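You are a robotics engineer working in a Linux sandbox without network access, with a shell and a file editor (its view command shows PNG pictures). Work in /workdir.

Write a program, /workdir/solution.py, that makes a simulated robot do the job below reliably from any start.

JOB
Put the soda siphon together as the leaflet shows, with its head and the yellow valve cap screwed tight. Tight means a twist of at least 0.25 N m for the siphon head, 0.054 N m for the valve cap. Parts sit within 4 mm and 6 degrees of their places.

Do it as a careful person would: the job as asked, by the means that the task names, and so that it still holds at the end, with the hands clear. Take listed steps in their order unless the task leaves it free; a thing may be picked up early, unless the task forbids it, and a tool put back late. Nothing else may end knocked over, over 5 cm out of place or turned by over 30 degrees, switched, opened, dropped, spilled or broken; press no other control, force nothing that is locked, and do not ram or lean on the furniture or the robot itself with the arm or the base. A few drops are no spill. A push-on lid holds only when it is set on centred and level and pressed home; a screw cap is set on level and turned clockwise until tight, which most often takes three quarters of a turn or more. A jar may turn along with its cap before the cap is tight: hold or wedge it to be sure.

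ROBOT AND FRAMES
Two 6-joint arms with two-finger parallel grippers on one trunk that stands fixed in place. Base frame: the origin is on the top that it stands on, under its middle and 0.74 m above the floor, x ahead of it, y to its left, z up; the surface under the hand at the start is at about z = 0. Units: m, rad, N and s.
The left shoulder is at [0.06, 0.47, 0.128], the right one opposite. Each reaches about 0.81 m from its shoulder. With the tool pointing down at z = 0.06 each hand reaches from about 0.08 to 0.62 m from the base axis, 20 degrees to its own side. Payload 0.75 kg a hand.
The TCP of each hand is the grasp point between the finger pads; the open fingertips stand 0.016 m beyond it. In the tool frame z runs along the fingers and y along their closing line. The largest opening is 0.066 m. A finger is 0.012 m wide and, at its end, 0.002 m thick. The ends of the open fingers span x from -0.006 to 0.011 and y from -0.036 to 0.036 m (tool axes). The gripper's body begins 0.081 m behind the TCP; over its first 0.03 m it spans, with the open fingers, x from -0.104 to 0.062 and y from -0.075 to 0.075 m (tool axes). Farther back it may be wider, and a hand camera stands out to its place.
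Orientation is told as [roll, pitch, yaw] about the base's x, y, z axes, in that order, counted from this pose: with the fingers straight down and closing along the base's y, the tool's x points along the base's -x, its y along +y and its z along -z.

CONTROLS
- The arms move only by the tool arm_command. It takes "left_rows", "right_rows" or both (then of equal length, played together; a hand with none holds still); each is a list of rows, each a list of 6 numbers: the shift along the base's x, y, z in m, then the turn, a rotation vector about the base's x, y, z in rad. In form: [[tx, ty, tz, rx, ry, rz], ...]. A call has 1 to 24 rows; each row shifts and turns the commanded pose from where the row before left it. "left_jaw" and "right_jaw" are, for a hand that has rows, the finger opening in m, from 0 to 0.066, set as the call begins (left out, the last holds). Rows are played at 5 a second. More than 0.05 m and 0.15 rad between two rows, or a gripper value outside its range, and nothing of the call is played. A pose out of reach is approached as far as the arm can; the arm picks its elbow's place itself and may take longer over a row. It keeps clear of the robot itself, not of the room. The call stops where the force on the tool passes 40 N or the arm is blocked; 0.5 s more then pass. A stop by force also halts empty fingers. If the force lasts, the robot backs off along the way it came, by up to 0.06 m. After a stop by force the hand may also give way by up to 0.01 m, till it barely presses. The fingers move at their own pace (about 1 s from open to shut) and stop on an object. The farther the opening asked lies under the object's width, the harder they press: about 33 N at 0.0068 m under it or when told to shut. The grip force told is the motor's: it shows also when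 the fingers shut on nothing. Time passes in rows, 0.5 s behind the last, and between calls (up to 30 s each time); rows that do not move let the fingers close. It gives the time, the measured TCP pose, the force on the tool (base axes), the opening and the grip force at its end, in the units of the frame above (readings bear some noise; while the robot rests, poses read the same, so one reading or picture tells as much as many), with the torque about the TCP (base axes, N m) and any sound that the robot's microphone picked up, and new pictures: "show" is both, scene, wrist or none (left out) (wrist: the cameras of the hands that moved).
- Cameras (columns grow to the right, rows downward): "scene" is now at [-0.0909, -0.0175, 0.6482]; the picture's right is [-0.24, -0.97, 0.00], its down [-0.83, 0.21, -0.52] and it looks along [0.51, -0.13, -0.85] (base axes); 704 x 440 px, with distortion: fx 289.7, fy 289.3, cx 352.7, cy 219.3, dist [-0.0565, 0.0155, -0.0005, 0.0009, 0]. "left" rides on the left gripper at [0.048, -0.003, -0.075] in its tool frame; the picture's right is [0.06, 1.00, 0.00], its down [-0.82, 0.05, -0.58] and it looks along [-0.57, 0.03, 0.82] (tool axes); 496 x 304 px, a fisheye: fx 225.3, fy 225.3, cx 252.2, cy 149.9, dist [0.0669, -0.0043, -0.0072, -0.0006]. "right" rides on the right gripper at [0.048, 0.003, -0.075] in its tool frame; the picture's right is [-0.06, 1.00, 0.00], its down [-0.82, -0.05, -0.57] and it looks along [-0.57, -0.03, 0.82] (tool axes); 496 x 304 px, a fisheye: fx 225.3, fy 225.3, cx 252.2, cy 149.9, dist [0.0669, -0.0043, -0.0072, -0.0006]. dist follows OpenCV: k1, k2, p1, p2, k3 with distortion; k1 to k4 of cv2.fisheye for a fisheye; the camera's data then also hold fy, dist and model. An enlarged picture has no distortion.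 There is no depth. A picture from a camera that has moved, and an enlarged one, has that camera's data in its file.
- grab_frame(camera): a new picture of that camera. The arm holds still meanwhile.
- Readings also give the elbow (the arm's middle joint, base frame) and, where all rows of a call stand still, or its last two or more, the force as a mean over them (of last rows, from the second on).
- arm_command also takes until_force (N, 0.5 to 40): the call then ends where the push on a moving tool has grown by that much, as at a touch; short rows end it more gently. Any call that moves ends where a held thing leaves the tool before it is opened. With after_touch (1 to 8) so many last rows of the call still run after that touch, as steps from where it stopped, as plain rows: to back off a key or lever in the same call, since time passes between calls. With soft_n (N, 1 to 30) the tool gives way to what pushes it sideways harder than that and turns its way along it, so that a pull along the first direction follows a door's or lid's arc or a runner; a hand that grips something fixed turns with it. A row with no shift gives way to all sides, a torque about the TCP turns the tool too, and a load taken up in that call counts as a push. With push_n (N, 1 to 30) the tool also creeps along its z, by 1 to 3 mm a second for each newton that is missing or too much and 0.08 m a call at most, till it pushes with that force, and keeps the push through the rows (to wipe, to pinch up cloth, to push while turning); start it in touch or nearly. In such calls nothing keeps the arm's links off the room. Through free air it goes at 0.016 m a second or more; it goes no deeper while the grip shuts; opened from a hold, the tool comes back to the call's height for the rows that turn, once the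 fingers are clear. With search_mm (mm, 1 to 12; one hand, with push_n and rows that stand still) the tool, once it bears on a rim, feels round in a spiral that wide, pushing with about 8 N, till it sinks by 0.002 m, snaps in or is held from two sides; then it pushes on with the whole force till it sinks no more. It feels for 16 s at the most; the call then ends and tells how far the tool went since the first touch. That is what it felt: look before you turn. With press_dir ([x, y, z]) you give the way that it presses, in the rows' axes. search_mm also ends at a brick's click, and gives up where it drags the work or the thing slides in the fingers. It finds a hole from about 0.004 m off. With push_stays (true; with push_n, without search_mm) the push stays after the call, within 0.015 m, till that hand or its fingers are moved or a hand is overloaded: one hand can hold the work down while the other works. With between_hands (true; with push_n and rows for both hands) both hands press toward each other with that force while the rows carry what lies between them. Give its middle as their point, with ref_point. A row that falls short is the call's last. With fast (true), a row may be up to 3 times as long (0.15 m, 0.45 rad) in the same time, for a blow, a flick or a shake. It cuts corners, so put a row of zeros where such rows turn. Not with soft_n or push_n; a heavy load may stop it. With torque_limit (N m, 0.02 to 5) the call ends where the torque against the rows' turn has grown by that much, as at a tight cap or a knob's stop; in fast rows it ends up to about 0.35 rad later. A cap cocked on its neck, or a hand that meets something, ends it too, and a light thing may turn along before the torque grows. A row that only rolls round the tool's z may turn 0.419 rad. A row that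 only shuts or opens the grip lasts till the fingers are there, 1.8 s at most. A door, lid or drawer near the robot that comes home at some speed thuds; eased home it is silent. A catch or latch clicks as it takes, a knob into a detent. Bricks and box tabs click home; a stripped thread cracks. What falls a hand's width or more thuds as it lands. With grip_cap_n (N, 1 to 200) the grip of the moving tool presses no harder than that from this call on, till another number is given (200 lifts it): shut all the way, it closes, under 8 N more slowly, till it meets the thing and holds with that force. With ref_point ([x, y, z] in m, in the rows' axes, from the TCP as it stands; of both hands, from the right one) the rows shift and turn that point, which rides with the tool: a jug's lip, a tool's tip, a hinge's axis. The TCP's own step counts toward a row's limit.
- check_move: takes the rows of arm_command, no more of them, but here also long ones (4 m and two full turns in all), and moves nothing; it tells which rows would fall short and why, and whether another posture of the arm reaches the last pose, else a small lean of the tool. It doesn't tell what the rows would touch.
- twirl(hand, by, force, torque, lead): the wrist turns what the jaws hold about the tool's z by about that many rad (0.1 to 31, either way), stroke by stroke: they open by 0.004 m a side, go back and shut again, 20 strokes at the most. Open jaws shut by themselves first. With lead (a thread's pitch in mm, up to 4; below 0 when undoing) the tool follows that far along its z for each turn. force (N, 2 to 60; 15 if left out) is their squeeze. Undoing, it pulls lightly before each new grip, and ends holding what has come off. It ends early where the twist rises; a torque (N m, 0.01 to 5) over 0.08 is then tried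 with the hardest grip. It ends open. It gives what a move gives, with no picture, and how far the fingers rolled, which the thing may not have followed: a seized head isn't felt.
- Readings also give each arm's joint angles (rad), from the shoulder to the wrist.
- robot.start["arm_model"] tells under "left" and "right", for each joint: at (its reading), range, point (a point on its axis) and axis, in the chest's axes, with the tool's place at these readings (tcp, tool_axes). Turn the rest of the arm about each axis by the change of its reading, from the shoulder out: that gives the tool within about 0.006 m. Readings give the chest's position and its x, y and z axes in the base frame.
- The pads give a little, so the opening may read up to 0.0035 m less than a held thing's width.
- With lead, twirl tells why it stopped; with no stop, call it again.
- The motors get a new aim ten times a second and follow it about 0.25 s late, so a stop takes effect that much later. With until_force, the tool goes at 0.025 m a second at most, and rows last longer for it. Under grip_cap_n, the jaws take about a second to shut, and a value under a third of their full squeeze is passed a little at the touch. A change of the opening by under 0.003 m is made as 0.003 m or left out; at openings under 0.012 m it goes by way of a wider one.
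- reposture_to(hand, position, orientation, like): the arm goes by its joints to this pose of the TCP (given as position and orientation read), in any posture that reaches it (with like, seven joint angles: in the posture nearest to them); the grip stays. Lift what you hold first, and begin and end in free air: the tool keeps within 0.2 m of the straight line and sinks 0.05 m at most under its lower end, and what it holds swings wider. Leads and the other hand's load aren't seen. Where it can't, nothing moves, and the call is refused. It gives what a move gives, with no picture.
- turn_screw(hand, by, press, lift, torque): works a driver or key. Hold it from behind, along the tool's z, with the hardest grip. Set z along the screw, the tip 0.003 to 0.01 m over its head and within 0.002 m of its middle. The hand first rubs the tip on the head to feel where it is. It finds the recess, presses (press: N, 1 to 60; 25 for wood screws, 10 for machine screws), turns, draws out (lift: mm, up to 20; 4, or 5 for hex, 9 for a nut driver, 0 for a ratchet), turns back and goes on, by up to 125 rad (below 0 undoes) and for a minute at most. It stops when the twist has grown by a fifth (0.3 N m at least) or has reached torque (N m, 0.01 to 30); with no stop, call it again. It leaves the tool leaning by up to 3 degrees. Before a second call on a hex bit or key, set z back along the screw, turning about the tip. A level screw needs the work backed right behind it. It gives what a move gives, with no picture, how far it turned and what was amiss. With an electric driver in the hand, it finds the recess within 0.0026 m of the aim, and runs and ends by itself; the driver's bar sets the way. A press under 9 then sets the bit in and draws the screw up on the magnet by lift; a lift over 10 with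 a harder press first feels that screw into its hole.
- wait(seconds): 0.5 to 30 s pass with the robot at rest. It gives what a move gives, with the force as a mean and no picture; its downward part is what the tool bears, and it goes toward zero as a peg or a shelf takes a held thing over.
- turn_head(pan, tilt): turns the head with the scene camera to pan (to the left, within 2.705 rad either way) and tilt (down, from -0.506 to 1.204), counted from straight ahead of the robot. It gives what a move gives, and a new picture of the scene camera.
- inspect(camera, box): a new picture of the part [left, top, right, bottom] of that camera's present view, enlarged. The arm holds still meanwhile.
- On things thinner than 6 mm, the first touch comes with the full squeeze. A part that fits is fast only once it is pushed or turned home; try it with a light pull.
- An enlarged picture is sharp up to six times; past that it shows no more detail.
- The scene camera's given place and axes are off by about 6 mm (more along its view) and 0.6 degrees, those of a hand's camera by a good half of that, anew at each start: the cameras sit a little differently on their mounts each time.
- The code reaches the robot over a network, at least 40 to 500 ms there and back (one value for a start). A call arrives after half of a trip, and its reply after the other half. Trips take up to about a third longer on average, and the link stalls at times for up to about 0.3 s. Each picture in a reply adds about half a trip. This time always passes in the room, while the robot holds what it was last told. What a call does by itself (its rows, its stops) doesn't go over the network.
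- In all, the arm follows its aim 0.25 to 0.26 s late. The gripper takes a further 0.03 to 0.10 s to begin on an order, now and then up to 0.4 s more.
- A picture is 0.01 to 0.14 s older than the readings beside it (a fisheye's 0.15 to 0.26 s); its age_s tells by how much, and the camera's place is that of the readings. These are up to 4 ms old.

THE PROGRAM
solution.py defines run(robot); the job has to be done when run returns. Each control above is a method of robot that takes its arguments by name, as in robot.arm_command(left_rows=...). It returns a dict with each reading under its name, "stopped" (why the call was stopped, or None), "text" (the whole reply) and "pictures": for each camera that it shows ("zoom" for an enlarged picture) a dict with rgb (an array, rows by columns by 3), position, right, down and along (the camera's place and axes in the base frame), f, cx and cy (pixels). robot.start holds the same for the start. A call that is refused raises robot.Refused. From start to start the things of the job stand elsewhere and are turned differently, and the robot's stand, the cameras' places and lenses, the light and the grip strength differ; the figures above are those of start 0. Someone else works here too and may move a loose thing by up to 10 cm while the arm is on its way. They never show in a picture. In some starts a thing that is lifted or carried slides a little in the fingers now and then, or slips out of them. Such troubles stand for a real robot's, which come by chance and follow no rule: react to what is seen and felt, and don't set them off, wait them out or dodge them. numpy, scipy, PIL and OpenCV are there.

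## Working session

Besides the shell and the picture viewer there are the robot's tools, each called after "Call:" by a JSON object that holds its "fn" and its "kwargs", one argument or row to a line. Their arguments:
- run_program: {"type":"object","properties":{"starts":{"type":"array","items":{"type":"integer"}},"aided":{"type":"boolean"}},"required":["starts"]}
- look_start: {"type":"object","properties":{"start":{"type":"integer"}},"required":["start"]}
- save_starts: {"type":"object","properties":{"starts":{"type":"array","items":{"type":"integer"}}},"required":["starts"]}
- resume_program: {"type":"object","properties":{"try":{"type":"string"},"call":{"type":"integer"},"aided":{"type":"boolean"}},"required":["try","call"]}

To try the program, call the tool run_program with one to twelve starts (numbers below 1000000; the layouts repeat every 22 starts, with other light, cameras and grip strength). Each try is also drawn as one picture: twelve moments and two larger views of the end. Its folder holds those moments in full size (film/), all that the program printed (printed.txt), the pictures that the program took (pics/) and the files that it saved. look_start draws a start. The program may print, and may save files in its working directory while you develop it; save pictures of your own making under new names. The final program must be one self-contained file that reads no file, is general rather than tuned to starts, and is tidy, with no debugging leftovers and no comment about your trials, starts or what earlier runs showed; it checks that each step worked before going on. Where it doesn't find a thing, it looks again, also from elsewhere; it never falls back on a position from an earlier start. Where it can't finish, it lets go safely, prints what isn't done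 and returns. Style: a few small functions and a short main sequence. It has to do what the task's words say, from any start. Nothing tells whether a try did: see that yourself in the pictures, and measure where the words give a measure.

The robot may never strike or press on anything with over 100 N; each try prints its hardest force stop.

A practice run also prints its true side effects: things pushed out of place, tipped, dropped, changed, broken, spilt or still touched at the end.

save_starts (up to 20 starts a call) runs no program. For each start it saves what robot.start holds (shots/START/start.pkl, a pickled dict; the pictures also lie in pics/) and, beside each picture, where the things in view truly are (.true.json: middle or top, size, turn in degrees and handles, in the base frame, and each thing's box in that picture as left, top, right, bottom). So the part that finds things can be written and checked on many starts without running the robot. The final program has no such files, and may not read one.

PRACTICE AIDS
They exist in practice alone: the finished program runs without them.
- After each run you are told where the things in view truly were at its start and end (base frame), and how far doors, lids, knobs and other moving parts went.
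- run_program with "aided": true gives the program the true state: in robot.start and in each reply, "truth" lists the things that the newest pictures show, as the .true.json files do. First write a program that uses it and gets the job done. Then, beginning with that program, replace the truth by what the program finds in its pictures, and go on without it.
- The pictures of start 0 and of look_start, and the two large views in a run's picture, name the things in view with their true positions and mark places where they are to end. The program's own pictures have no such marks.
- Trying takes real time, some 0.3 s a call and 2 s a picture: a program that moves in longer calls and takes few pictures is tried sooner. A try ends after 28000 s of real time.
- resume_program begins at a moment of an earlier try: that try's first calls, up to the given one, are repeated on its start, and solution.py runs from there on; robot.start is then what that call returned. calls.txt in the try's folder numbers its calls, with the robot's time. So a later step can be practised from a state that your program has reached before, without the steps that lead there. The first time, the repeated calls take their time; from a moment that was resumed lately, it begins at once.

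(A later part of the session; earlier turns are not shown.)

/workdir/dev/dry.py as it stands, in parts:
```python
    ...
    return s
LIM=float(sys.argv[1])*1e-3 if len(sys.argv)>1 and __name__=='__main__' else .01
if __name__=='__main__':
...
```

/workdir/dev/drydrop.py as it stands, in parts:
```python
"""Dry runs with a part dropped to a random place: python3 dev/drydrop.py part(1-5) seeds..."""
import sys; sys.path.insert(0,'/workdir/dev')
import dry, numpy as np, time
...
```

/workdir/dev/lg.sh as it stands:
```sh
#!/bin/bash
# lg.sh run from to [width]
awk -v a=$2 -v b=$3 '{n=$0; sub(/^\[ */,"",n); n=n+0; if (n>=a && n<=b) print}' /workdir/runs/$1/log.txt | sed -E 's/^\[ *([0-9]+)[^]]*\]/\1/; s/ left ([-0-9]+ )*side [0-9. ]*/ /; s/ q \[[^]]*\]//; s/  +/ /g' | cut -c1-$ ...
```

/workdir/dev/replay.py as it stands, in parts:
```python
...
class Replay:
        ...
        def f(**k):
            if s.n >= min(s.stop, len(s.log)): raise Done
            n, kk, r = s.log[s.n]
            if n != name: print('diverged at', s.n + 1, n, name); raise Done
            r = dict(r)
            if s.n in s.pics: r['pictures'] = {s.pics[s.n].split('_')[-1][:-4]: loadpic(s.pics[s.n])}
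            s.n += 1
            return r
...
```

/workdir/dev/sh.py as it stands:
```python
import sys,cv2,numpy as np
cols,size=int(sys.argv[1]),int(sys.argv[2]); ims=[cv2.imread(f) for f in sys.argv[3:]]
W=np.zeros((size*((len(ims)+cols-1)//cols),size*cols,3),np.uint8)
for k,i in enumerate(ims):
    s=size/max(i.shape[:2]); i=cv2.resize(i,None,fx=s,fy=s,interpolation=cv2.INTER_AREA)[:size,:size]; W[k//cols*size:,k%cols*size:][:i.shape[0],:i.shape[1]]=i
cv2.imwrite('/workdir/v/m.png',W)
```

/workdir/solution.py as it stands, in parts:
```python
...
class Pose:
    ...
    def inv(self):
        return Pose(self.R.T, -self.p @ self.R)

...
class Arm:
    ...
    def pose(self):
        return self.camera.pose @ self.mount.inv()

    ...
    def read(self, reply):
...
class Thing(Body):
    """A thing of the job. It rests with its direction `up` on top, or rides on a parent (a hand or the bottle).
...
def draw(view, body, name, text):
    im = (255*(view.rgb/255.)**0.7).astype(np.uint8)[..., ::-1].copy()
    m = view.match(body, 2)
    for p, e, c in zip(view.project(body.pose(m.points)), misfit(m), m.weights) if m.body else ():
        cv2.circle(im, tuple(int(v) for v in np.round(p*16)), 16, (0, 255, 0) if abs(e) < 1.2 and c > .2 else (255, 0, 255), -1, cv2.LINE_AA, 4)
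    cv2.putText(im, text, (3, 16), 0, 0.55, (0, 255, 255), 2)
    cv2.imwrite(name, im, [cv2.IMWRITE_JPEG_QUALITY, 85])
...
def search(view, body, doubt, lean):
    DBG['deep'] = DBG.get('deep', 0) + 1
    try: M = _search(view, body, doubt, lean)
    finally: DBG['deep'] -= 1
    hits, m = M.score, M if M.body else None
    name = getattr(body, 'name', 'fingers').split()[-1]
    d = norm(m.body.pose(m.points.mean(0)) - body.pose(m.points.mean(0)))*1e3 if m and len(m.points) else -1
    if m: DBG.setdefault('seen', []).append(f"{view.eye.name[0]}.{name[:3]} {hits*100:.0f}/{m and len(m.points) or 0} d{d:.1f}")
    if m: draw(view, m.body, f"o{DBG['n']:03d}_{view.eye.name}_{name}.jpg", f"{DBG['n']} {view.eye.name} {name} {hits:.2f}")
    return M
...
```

```bash
cd /workdir; cat dev/replay.py; ls runs/026_start234/pics | head -8; ls runs/026_start234/pics | wc -l; head -c 600 runs/026_start234/calls.txt; R=runs/026_start234; Q=runs/026_start221; python3 dev/sh.py 4 400 $R/o193_left_bottle.jpg $R/o193_left_sleeve.jpg $R/o193_scene_bottle.jpg $R/o193_right_bottle.jpg $R/o357_left_bottle.jpg $R/o357_scene_bottle.jpg $R/o357_right_bottle.jpg $R/o357_right_ring.jpg $Q/o216_left_bottle.jpg $Q/o216_left_sleeve.jpg $Q/o216_left_ring.jpg $Q/o216_right_ring.jpg
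```

```text
"""Replays a recorded run offline: Replay(run) is a robot that returns the recorded replies."""
import pickle, json, glob, os, numpy as np
from PIL import Image
class Done(BaseException): pass
def loadpic(f):
    p = json.load(open(f[:-4] + '.json')); p['rgb'] = np.array(Image.open(f).convert('RGB')); return p
class Replay:
    class Refused(Exception): pass
    def __init__(s, run, stop=10**9):
        k = run.rstrip('/').split('start')[-1]
        s.start = pickle.load(open(run + '/start.pkl' if os.path.exists(run + '/start.pkl') else f'/workdir/shots/{k}/start.pkl', 'rb'))
        s.log = pickle.load(open(run + '/log.pkl', 'rb')); s.n = 0; s.stop = stop
        pics = sorted(f for f in glob.glob(run + '/pics/*.png') if not os.path.basename(f).startswith('000'))
        pics.sort(key=lambda f: int(os.path.basename(f).split('_')[0]))
        s.pics = dict(zip([i for i, l in enumerate(s.log) if l[0] in ('inspect', 'turn_head', 'grab_frame')], pics))
    def __getattr__(s, name):
        if name.startswith('__'): raise AttributeError(name)
        def f(**k):
            if s.n >= min(s.stop, len(s.log)): raise Done
            n, kk, r = s.log[s.n]
            if n != name: print('diverged at', s.n + 1, n, name); raise Done
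            r = dict(r)
            if s.n in s.pics: r['pictures'] = {s.pics[s.n].split('_')[-1][:-4]: loadpic(s.pics[s.n])}
            s.n += 1
            return r
        return f
000_left.json
000_left.png
000_right.json
000_right.png
000_scene.json
000_scene.png
001_scene.json
001_scene.png
1082
1 1.1 s turn_head
2 3.2 s arm_command
3 7.8 s arm_command
4 9.8 s arm_command
5 9.9 s inspect
6 12.1 s arm_command
7 12.1 s inspect
8 14.3 s arm_command
9 21.5 s arm_command
10 23.5 s arm_command
11 23.6 s inspect
12 25.7 s arm_command
13 25.8 s inspect
14 28.6 s wait
15 28.6 s grab_frame
16 28.8 s inspect
17 29.1 s grab_frame
18 29.2 s inspect
19 29.9 s inspect
20 30.7 s inspect
21 31.4 s grab_frame
22 31.6 s inspect
23 34.4 s inspect
24 37.5 s inspect
25 39.6 s grab_frame
26 39.7 s inspect
27 40.6 s grab_frame
28 40.8 s inspect
29 41.1 s grab_frame
30 41.2 s inspect
31 42.7 s arm_command
32 
```

View /workdir/v/m.png

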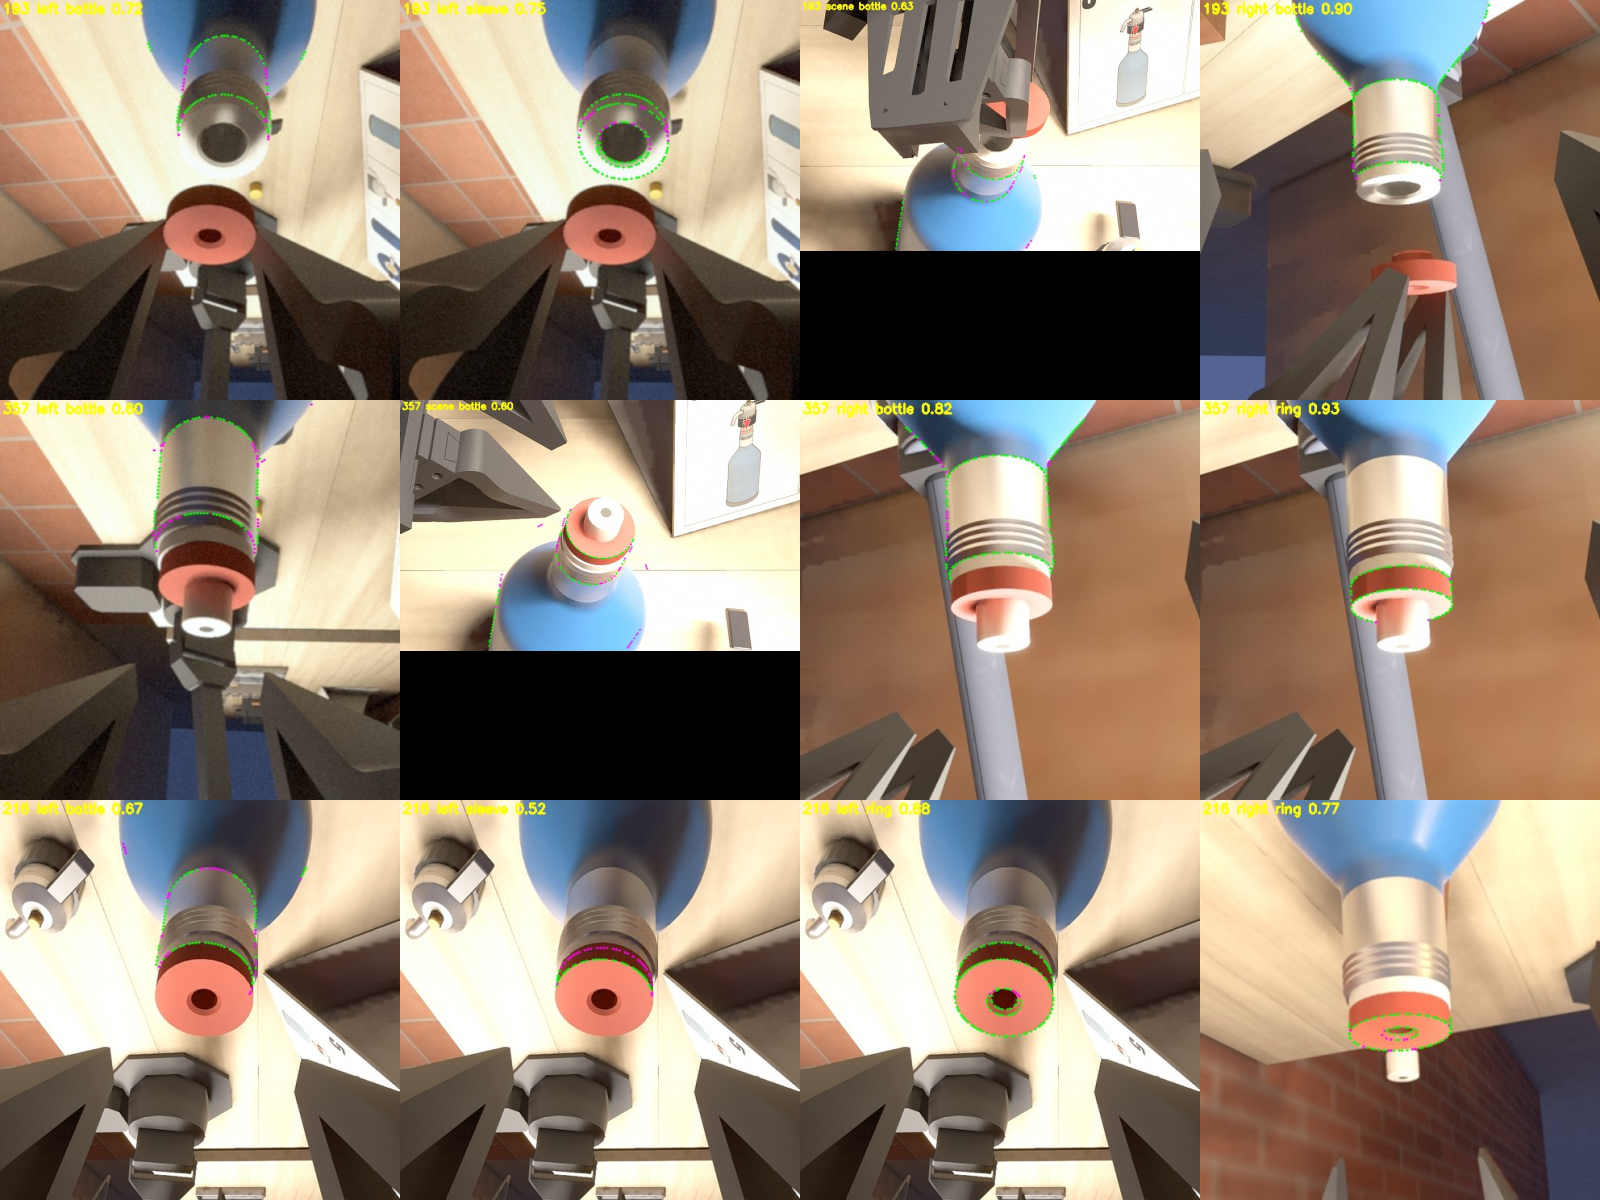

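```bash
cd /workdir; dev/lg.sh 026_start221 815 862 250; echo ...; dev/lg.sh 026_start221 925 1225 210 | grep -v "jaws 0.0[1-9]\| move by" | cut -c1-210
```

```text
815 see l.bot 88/115 d2.3, s.bot 84/72 d4.0, l.hea 64/253 d0.7, r.hea 69/414 d1.7, s.hea 72/387 d0.7 | [ -0.1 -0. 241.5] tilt [-0.1 -0.4] off[ 0.8 -0.2 -0.3 -2.4 -0.5 -0.2]
815 seated [ 0.13 -0.17 0.5 ] [-0. -0.01 0. ]
815 ==== checkpoint valve cap call 815
815 grip valve cap r4@-0.0 up [0. 0. 1.]
817 left move by [ 61. 443. 72.] to [270. 450. 270.] err [ 0. -1.2 -1.4] [0.1 1.1 0.3] w 0.0561
818 right jaws 0.051000000000000004 {} -> 0.051 0.0
821 right move by [ -41. -169. -201.] to [ 145. -233. 98.] err [0.1 2.3 0. ] [-0.3 0.1 -0.2] w 0.051
823 see r.cap 81/65 d7.7 | [ -40.9 -174.6 9. ] tilt [ 0. -0.] off[-0.7 -0.2 0.2 1.4 0.8 -2.6]
832 right glide by [ -1. -8. -50.4] err [-0.5 -1.6 -0.8] [-0.6 0.2 -0. ] F [0.9, -2.2, -2.4] w 0.051
834 see r.cap 3/102 d6.0, r.cap 1/100 d4.6 | [ -40.9 -174.6 9. ] tilt [ 0. -0.] off[-0.7 -0.2 0.2 1.4 0.8 -2.6]
836 see r.cap 5/62 d15.2 | [ -40.9 -174.6 9. ] tilt [ 0. -0.] off[-0.7 -0.2 0.2 1.4 0.8 -2.6]
836 SETBACK the valve cap is not where it was seen
840 right move by [ 76. -215. 280.] to [ 220. -450. 330.] err [-0.5 0.8 -0.8] [-0.3 0.2 0. ] w 0.051
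842 see s.bot 88/154 d2.3 | [ -0. 0. 111.] tilt [-0. -0.]
844 see s.cap 2/80 d3.8, s.cap 0/79 d2.1 | [ -41.2 -174.5 9. ] tilt [ 0. -0.]
846 locate s.cap 84/61 d2.1 (array([ 66., -236., 9.]), -90) None
846 grip valve cap r4@-0.0 up [0. 0. 1.]
847 right jaws 0.051000000000000004 {} -> 0.051 0.1
850 right move by [-158. 215. -231.] to [ 66. -236. 98.] err [ 0.5 -2.4 -0.8] [-0.8 0.1 -0.2] w 0.051
852 see r.cap 45/55 d24.3 | [-119.9 -176.6 9. ] tilt [ 0. -0.1] off[0. 0. 0. 0. 0. 0.]
852 SETBACK the valve cap is not where it was seen
856 right move by [ 154. -211. 233.] to [ 220. -450. 330.] err [-0.1 2.4 0.3] [-0.3 1. 0.1] w 0.051
858 see s.bot 84/153 d0.1 | [ 0. 0. 111.] tilt [-0. 0.]
860 see s.cap 84/85 d5.9 | [-120.2 -176.4 9. ] tilt [-0. -0.]
860 grip valve cap r4@0.0 up [0. 0. 1.]
861 right jaws 0.051000000000000004 {} -> 0.051 0.2
...
927 right glide by [-2.8 -2. -2.3] err [0.2 0.6 1. ] [ 0.3 -0.1 -0.1] F [-0.1, 1.6, -0.1] w 0.019
931 see r.hea 74/223 d0.6, l.hea 70/234 d0.3, s.hea 74/308 d0.4, r.cap 68/66 d0.1, l.cap 55/38 d0.7, s.cap 70/38 d0.3 | [ 0.5 0.8 293. ] tilt [ 0.6 -0.5] off[-0.9 -0.3 0.5 2.1 1.4 -1.9]
940 right glide by [ -0.6 -0.5 -15.9] err [ 0.1 -0.2 1.9] [-0.1 0. 0. ] F [-0.5, 0.3, 2.5] w 0.019
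944 see r.hea 74/202 d0.3, l.hea 66/219 d0.3, s.hea 75/255 d0.2, r.cap 58/57 d0.3, l.cap 38/41 d0.5, s.cap 77/35 d0.1, l.cap 35/41 d0.3 | [ 0. 0.4 279.1] tilt [-0.1 0.2] off[-1. -0.3 0.5 2.1 1.4 -2.2]
944 grip bottle l2@-1.6 up [0. 0. 1.]
948 see l.bot 88/127 d2.4 | [ 0. 0. 111.] tilt [-0. 0.] off[ 0.7 -0.1 -0.1 -2.7 -0.1 0.2]
960 left glide by [-15.1 -38.8 -6.8] err [-0.2 0.2 -2.2] [-0.1 0.1 -0.5] F [1.5, -1.0, -1.6] w 0.0659
962 see l.bot 78/138 d0.3 | [ -0. -0. 111.] tilt [ 0. -0.] off[ 0.7 -0. -0.1 -2.7 -0. 0.2]
974 left glide by [ -8.6 -23.4 -3.2] err [0.4 0.6 0.5] [-0.4 -0.2 -0.7] F [2.3, -2.4, -1.3] w 0.0659
976 see l.bot 75/117 d0.6 | [ -0. -0.2 111. ] tilt [ 0.1 -0. ] off[ 0.6 0. -0.1 -2.8 0.2 0.3]
981 left glide by [ 0.1 -0.7 -0.9] err [-0.5 0.1 -0.1] [-0.2 0.1 -0.4] F [1.4, -2.1, -1.0] w 0.0659
982 left jaws 0.0 {'grip_cap_n': 200} -> 0.0375 33.3
982 ==== checkpoint held call 982
983 roll 1.90 q6 -0.834 lag 0.006 T 0.02 True
984 roll 1.90 q6 1.065 lag 0.008 T 0.03 True
985 roll 1.73 q6 2.790 lag 0.010 T 0.05 True
985 q6 2.790 T 0.05 LT -0.14 Fz -6.8 z 269.1 w 0.0181 None
988 roll -5.59 q6 -2.789 lag -0.001 T -0.07 True
992 right glide by [-1.1 -0.6 3.7] err [-0.2 -0.1 1. ] [-0.7 0.2 0.2] F [0.1, -5.2, -4.9] w 0.0381
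993 right jaws 0.0 {'grip_cap_n': 22} -> 0.0189 19.3
994 roll 1.90 q6 -0.910 lag 0.013 T 0.03 True
995 roll 1.90 q6 0.992 lag 0.011 T 0.06 True
996 roll 1.80 q6 2.788 lag 0.012 T 0.03 True
996 q6 2.788 T 0.03 LT 0.0 Fz -0.3 z 268.0 w 0.0188 None
999 roll -5.59 q6 -2.782 lag -0.005 T -0.07 True
999 right glide by [ 0.1 -0.2 -0.7] err [-0.1 0.2 0.7] [-0.8 0.1 -1. ] left side F [2.9, 10.0, 6.2] w 0.0378
1000 right jaws 0.0 {'grip_cap_n': 22} -> 0.0189 18.4
1001 roll 1.90 q6 -0.891 lag 0.004 T 0.05 True
1002 roll 1.90 q6 1.009 lag 0.003 T 0.07 True
1003 roll 1.79 q6 2.792 lag 0.008 T 0.05 True
1003 q6 2.792 T 0.05 LT 0.02 Fz 4.8 z 267.0 w 0.0188 None
1006 roll -5.59 q6 -2.785 lag -0.007 T -0.04 True
1008 right glide by [ 0.4 -0.9 -3.5] err [-0.3 0.4 0.4] [-0.3 0.1 -0.1] F [2.7, 9.2, 7.3] w 0.0377
1009 right jaws 0.0 {'grip_cap_n': 22} -> 0.0189 19.3
1010 roll 1.90 q6 -0.907 lag 0.006 T 0.06 True
1011 roll 1.90 q6 0.996 lag 0.004 T 0.07 True
1012 !! arm_command stopped in row 8 (right hand): the held thing left the tool; the commanded pose is now the measured one ['stopped in row 8 (right hand): the held thing left the tool; the commanded pose is n
1012 roll 1.80 q6 1.543 lag 0.000 T 0.01 False
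1036 pull q6 1.840 [0.05, 0.03, 0.05, 0.03, 0.03, 0.01, 0.02, 0.05, 0.03, 0.04, 0.01, 0.03, 0.02, 0.08, 0.05, 0.0, 0.08, -0.02, 0.05, 0.05, 0.0, 0.03, 0.03, 0.06] False
1037 roll 0.95 q6 2.782 lag 0.018 T 0.04 True
1037 q6 2.782 T 0.04 LT 0.05 Fz 0.6 z 266.1 w 0.0 None
1040 roll -5.58 q6 -2.785 lag 0.003 T -0.06 True
1044 right glide by [-1.5 3.2 -5.1] err [ 0.4 0.3 -0.8] [-0. -0. -0.1] F [0.9, 0.6, 0.3] w 0.0381
1045 right jaws 0.0 {'grip_cap_n': 22} -> 0.0154 17.3
1046 !! arm_command stopped in row 8 (right hand): the held thing left the tool; the commanded pose is now the measured one ['stopped in row 8 (right hand): the held thing left the tool; the commanded pose is n
1046 roll 1.90 q6 -2.196 lag 0.000 T -0.04 False
1070 pull q6 -1.894 [0.03, 0.02, 0.07, -0.01, 0.02, 0.04, -0.01, 0.02, 0.03, 0.01, 0.01, -0.04, 0.06, 0.05, 0.04, 0.08, 0.03, 0.03, 0.03, -0.01, 0.01, 0.04, 0.0, 0.08] False
1071 roll 1.90 q6 0.006 lag 0.010 T -0.02 True
1072 roll 1.90 q6 1.912 lag 0.004 T 0.01 True
1073 roll 0.88 q6 2.798 lag 0.002 T 0.02 True
1073 q6 2.798 T 0.02 LT 0.07 Fz -3.6 z 266.1 w 0.0 None
1076 roll -5.60 q6 -2.789 lag -0.009 T -0.02 True
1079 right glide by [-8.4 -0.9 -0.9] err [ 0.1 -0.1 1. ] [-0.8 0.3 0.4] F [-1.3, -5.6, -5.7] w 0.0379
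1080 right jaws 0.0 {'grip_cap_n': 22} -> 0.0 25.3
1080 SETBACK the fingers missed the valve cap
1092 see s.bot 81/150 d22.1 | [ 0.3 0. 111. ] tilt [-0. 0.1]
1097 see l.bot 82/92 d17.5 | [ -0. 0. 111.] tilt [-0. -0.] off[-0.6 -0.3 0.1 -2.6 0.3 0.1]
1100 see l.bot 19/65 d26.8, s.bot 7/57 d24.5, l.hea 73/241 d1.9, s.hea 74/335 d2.1, l.cap 62/56 d4.9, s.cap 68/51 d4.6, s.bot 71/44 d3.1 | [ 0.9 -0.2 274.9] tilt [-0.2 2.7] off[-0.6 -1.4 1.4 -1.7 -1.1 0.5]
1102 grip valve cap r65@-0.0 up [0. 0. 1.]
1107 see r.cap 66/59 d17.2 | [ 10.4 5.3 273.8] tilt [-0.1 0. ] off[0.1 0.1 0.3 1.2 0.9 0. ]
1119 right glide by [14.1 10.5 -7.1] err [0.3 1. 1.3] [-0.1 -0. 0. ] F [2.1, 5.5, 4.1] w 0.051
1121 see r.cap 80/69 d1.4 | [ 9.3 6.1 273.7] tilt [-0.1 -0.2] off[0. 0.1 0.3 1.2 0.9 0. ]
1140 right glide by [ -1.3 0.1 -31.2] err [ 0.1 -0.1 -0.3] [ 0.3 -0. -0. ] F [-1.2, -0.9, -1.9] w 0.051
1142 see r.cap 87/84 d1.1 | [ 8.4 6.4 274.4] tilt [-0.3 -0.5] off[0. 0.1 0.3 1.4 0.8 0. ]
1146 right glide by [-0.8 -0.1 0.5] err [ 0.4 -0.1 -0.4] [ 0.5 -0.1 -0.2] F [1.5, 3.1, 1.9] w 0.051
1147 right jaws 0.0 {'grip_cap_n': 22} -> 0.019 18.6
1147 grip bottle l3@-1.6 up [0. 0. 1.]
1152 see l.bot 79/114 d6.2 | [ -0. -0.1 111. ] tilt [ 0. -0.] off[-0.6 -0.2 1. -3.9 0.4 1.7]
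1160 left glide by [-21.9 -32.9 -12.3] err [-0.6 0.2 -1.4] [ 0.1 -0.1 -0.1] F [0.1, 0.8, -2.3] w 0.0659
1162 see l.bot 81/120 d1.3 | [ 0. 0.1 111. ] tilt [-0. 0.] off[-0.6 -0.3 1. -3.8 0.3 1.4]
1172 left glide by [-11.6 -21. -4.8] err [ 0. -0.3 -0.2] [-0. -0.1 -0.2] F [2.4, -3.9, -0.6] w 0.0659
1174 see l.bot 82/122 d0.9 | [ 0. 0.1 111. ] tilt [-0.1 0. ] off[-0.6 -0.4 1. -3.8 0.3 1.3]
1174 left glide by [ 0.5 -0.1 -0.4] err [-0.5 0.1 0.4] [-0.1 0. -0.1] left side F [2.3, -3.2, -1.5] w 0.0659
1175 left jaws 0.0 {'grip_cap_n': 200} -> 0.0367 32.7
1175 ==== checkpoint held call 1175
1176 roll 1.65 q6 2.802 lag -0.002 T 0.04 True
1176 q6 2.802 T 0.04 LT 0.05 Fz -0.4 z 266.0 w 0.019 None
1179 roll -5.60 q6 -2.791 lag -0.011 T -0.02 True
1183 right glide by [ 0.6 0.6 -1.6] err [ 0.2 -0.1 1.5] [ 0.1 -0.1 -0. ] F [-1.6, -5.2, -3.5] w 0.0381
1184 right jaws 0.0 {'grip_cap_n': 22} -> 0.0192 19.6
1185 !! arm_command stopped in row 24 (right hand): the torque grew by the amount asked; the commanded pose is now the measured one ['stopped in row 24 (right hand): the torque grew by the amount asked; the com
1185 roll 1.90 q6 -0.922 lag 0.000 T -0.07 False
1209 pull q6 -0.630 [0.04, 0.09, 0.13, 0.16, 0.11, 0.07, 0.09, 0.15, 0.11, 0.09, 0.08, 0.08, 0.13, 0.08, 0.08, 0.14, 0.07, 0.13, 0.11, 0.06, 0.15, 0.07, 0.09, 0.07] False
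1210 !! arm_command stopped in row 18 (right hand): the torque grew by the amount asked; the commanded pose is now the measured one ['stopped in row 18 (right hand): the torque grew by the amount asked; the com
1210 roll 1.90 q6 0.666 lag 0.000 T -0.08 False
1216 pull q6 0.715 [0.03, 0.1, 0.15, 0.13, 0.14, 0.19] True
1216 q6 0.715 T 0.19 LT -0.17 Fz 0.5 z 266.0 w 0.019 None
1223 see s.bot 13/47 d20.8, r.hea 74/228 d2.5, s.hea 70/309 d12.3, r.cap 46/50 d4.0, s.cap 46/41 d3.4, r.cap 68/46 d3.4, s.cap 82/43 d3.2 | [ -2.4 -1.9 274.8] tilt [ 0.2 -0. ] off[-0.6 -0.4 1. -3.8 0.3 1.3]
1223 seated [-2.4 -2.14 -0.2 ] [ 0. -0. -0.]
```

```bash
cd /workdir; dev/lg.sh 026_start233 344 366 230;  dev/lg.sh 026_start233 440 475 230; echo ...241; dev/lg.sh 026_start241 396 425 230; echo ...224; dev/lg.sh 026_start224 262 345 250 | grep -v jaws
```

```text
344 see l.bot 88/108 d14.8, r.bot 77/147 d0.1, s.bot 84/116 d0.5, l.rin 72/98 d0.5, r.rin 89/85 d0.2, s.rin 88/104 d0.3, l.tub 73/81 d0.6, r.tub 57/70 d1.1, s.tub 64/76 d0.2 | [ 0. -0.3 146.7] tilt [-0.1 -1. ] off[-1.2 0.7 -0.9 -0
344 seated [-1.43 -0.42 0.22] [-0. -0.02 -0. ]
344 ==== checkpoint siphon head call 344
344 grip siphon head r3@0.6 up [0. 0. 1.]
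346 left move by [ 81. 419. -20.] to [270. 450. 270.] err [-0.9 0.9 2.4] [-0.1 -0.1 -0.1] w 0.0354
347 right jaws 0.066 {} -> 0.066 0.1
348 right move by [ 36. -144. -184.] to [ 136. -231. 91.] err [ 0.3 -2.4 -0.8] [-0.2 0. -0.1] w 0.066
350 see | [ -20.8 -202.4 35.8] tilt [0.1 0.2] off[ 0.1 -1.7 2. 2.1 1.6 0. ]
350 SETBACK the siphon head is not where it was seen
354 right move by [ 84. -217. 239.] to [ 220. -450. 330.] err [ 0. 3.4 -0.6] [ 0.4 0. -0.1] w 0.066
356 see s.bot 91/189 d0.2 | [ 0. 0. 111.] tilt [-0. 0.]
358 see | [ -21. -202.6 35.8] tilt [0.1 0.2]
363 locate s.hea 13/324 d0.7, s.hea 15/373 d2.1, s.hea 10/406 d1.6, s.hea 11/399 d1.7, s.hea 86/410 d1.8, s.hea 56/397 d2.7 (array([ 152., -132., 36.]), -53) None
365 see s.cap 100/82 d5.1 | [ -90. -327.1 9. ] tilt [ 0. -0.]
365 grip siphon head r3@0.6 up [0. 0. 1.]
365 grip bottle l2@-1.6 up [0. 0. 1.]
366 left jaws 0.066 {} -> 0.066 0.0
441 right glide by [ 9.5 9.2 -24.4] err [-0.3 -0.5 -0.5] [-0.1 0.3 0. ] F [-0.1, -0.9, -0.6] w 0.066
443 see r.hea 50/277 d0.9 | [ -56.9 -135.9 35.5] tilt [-0.1 0.1] off[ 0.1 -0.7 1.1 1.9 1.9 0.5]
443 right glide by [-0.4 0.4 0.9] err [ 0.4 -0.4 -0.9] [-0.1 0.3 -0.1] left side F [0.6, -1.7, -1.3] w 0.066
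444 right jaws 0.0 {'grip_cap_n': 200} -> 0.0493 32.5
448 right glide by [ 0. 0. 15.] err [0.2 1. 0.5] [ 1.3 -0.4 0.7] F [-1.2, 4.3, -1.4] w 0.0493
450 see r.hea 47/260 d0.7, r.hea 46/260 d0.8 | [ -56.9 -135.3 51.1] tilt [ 1.2 -0.4] off[ 0.1 -0.7 1.1 1.9 1.9 0.5]
452 see r.hea 49/201 d0.8, r.hea 50/200 d0.8 | [ -56.9 -135.9 50.7] tilt [ 1.1 -0.3] off[ 0.1 -0.7 1.1 1.9 1.9 0.5]
452 SETBACK the siphon head is not where it was seen
452 SETBACK the siphon head has to be taken anew
454 see r.hea 52/263 d0.8 | [ -57.1 -135.3 51. ] tilt [ 0.9 -0.1] off[ 0.1 -0.8 1.1 1.8 1.9 0.5]
464 right glide by [ 0. 0. 56.] err [ 0.4 -0.2 1. ] [ 1.2 -1. -0.2] F [-0.8, 1.0, -0.9] w 0.0493
467 right move by [ 73. -316. 234.] to [ 220. -450. 330.] err [0.2 0.9 0.5] [ 0. 0.5 -0.3] w 0.0493
469 see s.bot 89/196 d4.6 | [ 0. -0. 111.] tilt [0. 0.]
471 see s.cap 95/87 d5.5 | [-102. -339.5 9. ] tilt [ 0. -0.]
474 right move by [-20. 455. -43.] to [211. 1. 289.] err [ 0.6 -1.1 -2. ] [-0.1 0.4 -0. ] w 0.0493
475 left jaws 0.066 {} -> 0.066 0.0
...241
396 see r.hea 63/229 d0.3 | [ -38.5 -198.1 49.5] tilt [ 1.1 -0.3] off[-1.6 -1.1 1. 5.7 -0.2 -6.1]
398 right move by [ 40. 189. 251.] to [131. -0. 290.] err [ 0.2 0.6 -2.8] [-0.3 -0.1 0.2] w 0.0495
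399 left jaws 0.066 {} -> 0.066 0.1
401 left move by [ -83. -343. 5.] to [186. 107. 280.] err [-1.4 0.2 0.6] [ 0.5 -0.4 0.1] w 0.066
403 see l.bot 2/172 d17.4, l.bot 2/149 d3.9 | [ -0. -0. 111.] tilt [ 0. -0.] off[-0.9 0.5 -0.6 -2. -0. 10.7]
403 SETBACK the bottle is not where it was seen
405 see r.hea 56/238 d0.1 | [ 0.1 0.7 300.4] tilt [-0.4 -0.5] off[-1.6 -1.1 1. 5.8 -0.3 -6.1]
406 right glide by [0. 0. 0.] err [0. 0. 0.] [0. 0. 0.] left side F [0.2, 0.7, -1.1] w 0.0495
408 left move by [ 86. 342. -11.] to [270. 450. 270.] err [ 0.9 -0.4 -2.8] [ 0. 0.8 -0.1] w 0.066
411 right move by [ 88. -451. 41.] to [ 220. -450. 330.] err [-0.3 1.2 -0.5] [-0.3 0.4 0.3] w 0.0495
413 see s.bot 86/176 d0.7 | [ 0.1 0. 111. ] tilt [-0. 0.]
415 see s.cap 89/81 d10.4 | [-117.5 -287.8 9. ] tilt [-0. -0.]
418 right move by [-94. 462. -42.] to [132. 0. 290.] err [ 0.5 -1.7 0.8] [-0.4 0.3 -0.1] w 0.0495
419 left jaws 0.066 {} -> 0.066 0.0
421 left move by [ -83. -352. 12.] to [186. 107. 280.] err [-0.2 -0.4 1.5] [ 1.1 -0.2 -0.1] w 0.066
423 see l.bot 81/174 d22.4 | [ 0.1 0. 111. ] tilt [-0. 0.1] off[-1.4 0.4 -0.4 4.1 -0.7 4. ]
425 see r.hea 62/235 d0.2 | [ -2.6 -5.3 302.8] tilt [0.1 0.5] off[ 0. 0. 0. -0.1 0.1 0. ]
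...224
262 see r.bot 77/120 d0.4, s.bot 86/93 d0.7, r.rin 88/106 d0.6, s.rin 88/131 d0.9, r.tub 87/72 d2.8, s.tub 96/85 d1.3 | [ -0.3 -0.8 366.6] tilt [0.7 0. ] off[-1. -1.5 1.5 -0.3 -1.7 1.8]
263 left move by [ -1. 1. -18.] to [135. -29. 450.] err [ 0.1 -0.8 -0.5] [-0.2 0.1 -0. ] w 0.0166
266 see r.bot 79/138 d0.1, s.bot 90/97 d0.5, r.rin 84/136 d0.9, s.rin 86/177 d0.7, r.tub 91/79 d2.2, s.tub 100/96 d0.6 | [ -0.9 -2.1 349.1] tilt [-0.1 0.4] off[-1. -1.5 1.5 -0.3 -1.7 1.8]
279 left glide by [ 0.2 1.6 -6.1] err [0.7 0.4 0.7] [ 0.6 -0.1 -0.2] F [-1.9, 6.0, -8.2] w 0.0166
282 see r.bot 79/143 d0.4, s.bot 91/104 d0.1, r.rin 88/149 d0.5, s.rin 89/185 d0.5, r.tub 82/78 d1.7, s.tub 98/103 d0.4 | [ -0.8 -1.3 344.1] tilt [ 0.6 -0. ] off[-1. -1.5 1.5 -0.3 -1.7 1.8]
290 left glide by [ -0.8 -0.2 -19.6] err [ 0.7 -0.5 -1.6] [ 0.7 -0. 0.2] F [1.4, -2.6, 0.6] w 0.0166
293 see r.bot 81/131 d0.3, s.bot 92/103 d0.2, r.rin 90/130 d0.6, s.rin 92/181 d0.5, r.tub 87/81 d1.9, s.tub 96/104 d0.7 | [ -1.3 -2.8 323.1] tilt [0.7 0.2] off[-1. -1.5 1.5 -0.3 -1.7 1.8]
304 left glide by [ 1.4 2.5 -66.6] err [-0.1 -0. 0.9] [ 0.6 -0.1 -0.1] F [1.6, -5.6, 4.6] w 0.0166
307 see r.bot 82/144 d0.1, s.bot 86/109 d0.2, r.rin 91/128 d1.5, s.rin 89/176 d2.3, r.tub 89/82 d1.8, s.tub 95/99 d1.0 | [ -0.4 -1.2 257.4] tilt [0.6 0.1] off[-1. -1.5 1.5 -0.3 -1.7 1.8]
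318 left glide by [ 0.4 1.5 -70.9] err [-0.7 -0.4 -0.4] [ 0.1 -0.1 0.1] F [-0.1, -2.8, 0.5] w 0.0166
322 see l.bot 72/41 d2.2, r.bot 76/135 d0.2, s.bot 90/99 d0.1, l.rin 85/178 d4.5, r.rin 90/122 d1.4, s.rin 93/152 d0.8, ODDS s.ring, ODDS r.ring, l.tub 67/124 d3.8, r.tub 72/109 d2.7, s.tub 48/104 d2.8, ODDS r.tube, r.rin 70/107 d4.5, s.rin 64/134 d4
339 left glide by [ -0.1 1.2 -31.5] err [-0.4 -0.2 0.6] [-0.1 0.1 -0.2] F [-1.0, -1.0, 0.2] w 0.0166
343 see l.bot 64/100 d3.3, r.bot 82/145 d0.3, s.bot 90/79 d1.1, l.rin 78/134 d3.4, r.rin 83/91 d3.9, s.rin 84/68 d4.1, ODDS r.ring, ODDS s.ring, l.tub 65/56 d3.6, r.tub 64/80 d3.1, s.tub 57/75 d1.3, ODDS l.tube, r.rin 77/99 d5.2, s.rin 71/76 d5.2, OD
343 SETBACK the riser tube does not go down into its place
345 see l.tub 73/95 d5.7 | [ -1.4 4. 150.8] tilt [-0.5 -0. ] off[-0.7 -1.4 1.5 -0.8 -1.2 1. ]
```

```bash
cd /workdir; cp -r src src_026; cp solution.py src_026/solution_026.py; ls runs/026_start234 runs/025_start45 runs/022_start26 runs/021_start23 | grep -v "^o[0-9]\|^cp_" | tr '\n' ' '; ls src_022 src_021; cat runs/026_start234/pics/$(ls runs/026_start234/pics | grep zoom.json | head -1); R=runs/026_start233; Q=runs/026_start234; python3 dev/sh.py 3 500 $R/o443_right_head.jpg $R/o450_right_head.jpg $(ls $R/o4[89]?_right_head.jpg | head -1) $(ls $Q/o47[0-5]_right_tube.jpg | tail -1) $(ls $Q/o81[0-3]_*_tube.jpg | tail -1) $(ls $Q/o9[12]?_scene_tube.jpg | tail -1); grep "locate" $Q/log.txt | sed -E 's/^\[ *([0-9]+)[^]]*\]/\1/' | awk '{print $1, $(NF-9), $(NF-8), $(NF-7), $(NF-6), $(NF-5), $(NF-4), $(NF-3), $(NF-2), $(NF-1)}' | grep array
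```

```text
runs/021_start23: calls.txt film film.png log.pkl log.txt pics printed.txt solution.py start.pkl  runs/022_start26: calls.txt film film.png log.pkl log.txt pics printed.txt solution.py start.pkl  runs/025_start45: calls.txt film film.png log.pkl log.txt pics printed.txt solution.py start.pkl  runs/026_start234: calls.txt film film.png log.pkl log.txt pics printed.txt solution.py start.pkl src_021:
a_geom.py
b_vision.py
c_arm.py
d_cell.py
debug.py
e_job.py
t1.py
t2.py

src_022:
a_geom.py
b_vision.py
c_arm.py
d_cell.py
debug.py
e_job.py
t1.py
t2.py
{"position": [0.2271, 0.4461, 0.3487], "right": [-0.0612, 0.9981, 0.0073], "down": [0.8653, 0.0494, 0.4988], "along": [0.4975, 0.0368, -0.8667], "f": 378.9, "cx": 247.1, "cy": 272.9, "age_s": 0.26}16 16 locate s.bot 89/271 d4.1 (array([121., -80., 111.]), -90)
20 16/196 d4.1, s.tub 72/175 d7.4 (array([147., 137., 108.]), -90)
24 d5.6, s.hea 49/370 d6.1 (array([ 107., -209., 36.]), -97)
26 26 locate s.sle 72/208 d10.4 (array([218., 261., 34.]), -90)
28 28 locate s.rin 85/175 d8.6 (array([182., 199., 35.]), -90)
30 locate s.cap 76/68 d5.9 (array([ 131., -345., 9.]), -90)
475 6/74 d5.1, r.tub 63/118 d2.9 (array([225., 148., 48.]), -39)
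585 34/62 d0.7, l.tub 4/53 d0.3 (array([639., 61., 7.]), -262)
809 53/56 d1.2, l.tub 57/48 d0.4 (array([573., 90., 28.]), 20)
872 64/71 d0.2, l.tub 50/61 d0.8 (array([602., 111., 7.]), -176)
910 0/51 d2.2, s.tub 0/103 d1.0 (array([-169., 404., 8.]), -90)ls: cannot access 'runs/026_start234/o81[0-3]_*_tube.jpg': No such file or directory
```

View /workdir/v/m.png

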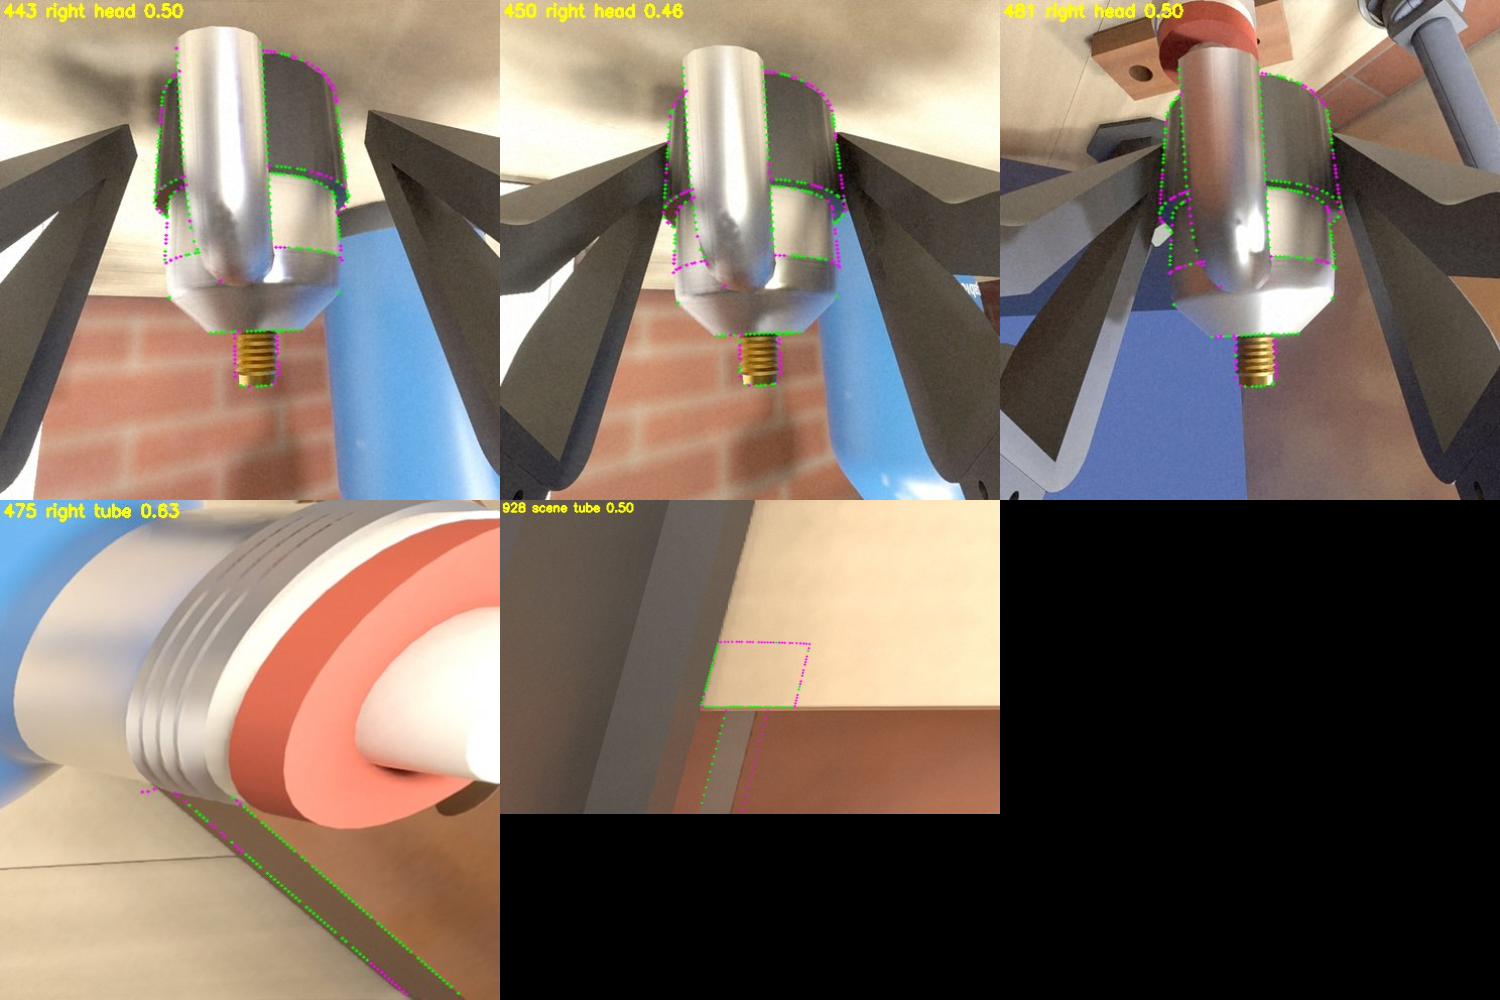

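```bash
cd /workdir; mkdir -p ev; cat > dev/events.py <<'EOF'
"""Replays recorded runs with their own program and dumps what they looked at and did: ev/RUN.pkl"""
import sys, os, pickle, tempfile, numpy as np
sys.path.insert(0,'/workdir/dev')
from replay import Replay, Done
from multiprocessing import Pool
def dump(name):
    run='/workdir/runs/'+name; os.chdir(tempfile.mkdtemp()); G={}
    src=open(run+'/solution.py').read().replace("    if m: draw(","    if 0: draw(")
    exec(src,G); R=Replay(run); E=[]; S=dict(inside=0)
    Cell=G.get('_Cell') or G['Cell']; Thing=G['Thing']
    P=lambda p: p and (p.R,p.p); N=lambda o: o and (getattr(o,'name',None) or o.side)
    def snap(c): return dict(scene=P(c.scene.pose),mounts=[P(a.mount) for a in c.arms],offsets=[a.offset.copy() for a in c.arms],
        things={t.name:dict(pose=P(t.pose),local=P(t.local),parent=N(t.parent),sunk=t.sunk,level=t.level,up=getattr(t,'up',np.eye(3)[2]),squash=t.squash,fitted=t.fitted) for t in c.things})
    _o=Cell.observe
    def observe(c,cams,things,points,radius,doubt):
        S['cell']=c; n=R.n; before=snap(c); S['inside']+=1
        try: r=_o(c,cams,things,points,radius,doubt)
        finally: S['inside']-=1
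        pics=[(R.log[i][1]['camera'],R.pics[i]) for i in range(n,R.n) if i in R.pics]
        E.append(dict(kind='observe',n=n+1,end=R.n,pics=pics,things=[t.name for t in things],points=np.array(points),radius=radius,doubt=doubt,before=before,after=snap(c),seen=[(v.eye.name,t.name) for v,t in r],caller=[f.f_code.co_name for f in (sys._getframe(1),sys._getframe(2),sys._getframe(3))]))
        return r
    Cell.observe=observe
    _a=Thing.attach
    def attach(t,parent):
        _a(t,parent)
        if not S['inside']: E.append(dict(kind='attach',n=R.n,name=t.name,parent=N(parent),local=P(t.local),caller=sys._getframe(1).f_code.co_name))
    Thing.attach=attach
    _s=Cell.shift_bottle
    def shift(c,s): _s(c,s); E.append(dict(kind='shift',n=R.n,shift=np.array(s)))
    Cell.shift_bottle=shift
    _adj=G['adjust']
    def adjust(ms,*a,**k):
        if sys._getframe(1).f_code.co_name=='locate': S['m']=ms[0]
        return _adj(ms,*a,**k)
    G['adjust']=adjust
    _l=Cell.locate
    def locate(c,cam,t):
        r=_l(c,cam,t)
        if r:
            m=S['m']; E.append(dict(kind='locate',n=R.n,camera=cam.name,name=t.name,rel=P(cam.pose.inv()@t.pose),after=snap(c),pic=dict(rgb=m.view.rgb,f=m.view.f,cx=m.view.middle[0],cy=m.view.middle[1]),match=tuple(m[2:])))
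        return r
    Cell.locate=locate
    G['print']=lambda *a:None
    try: G['run'](R)
    except Done: pass
    pickle.dump(E,open(f'/workdir/ev/{name}.pkl','wb'))
    return name,R.n,len(R.log),len(E)
if __name__=='__main__':
    with Pool(2) as p:
        for r in p.imap(dump,sys.argv[1:]): print(r,flush=True)
EOF
export OMP_NUM_THREADS=1 OPENBLAS_NUM_THREADS=1; nohup python3 dev/events.py 026_start221 026_start224 026_start234 026_start233 026_start241 026_start227 022_start30 022_start35 022_start24 022_start26 025_start45 > ev/out.txt 2>&1 &
sleep 1; echo started
```

```text
started
```

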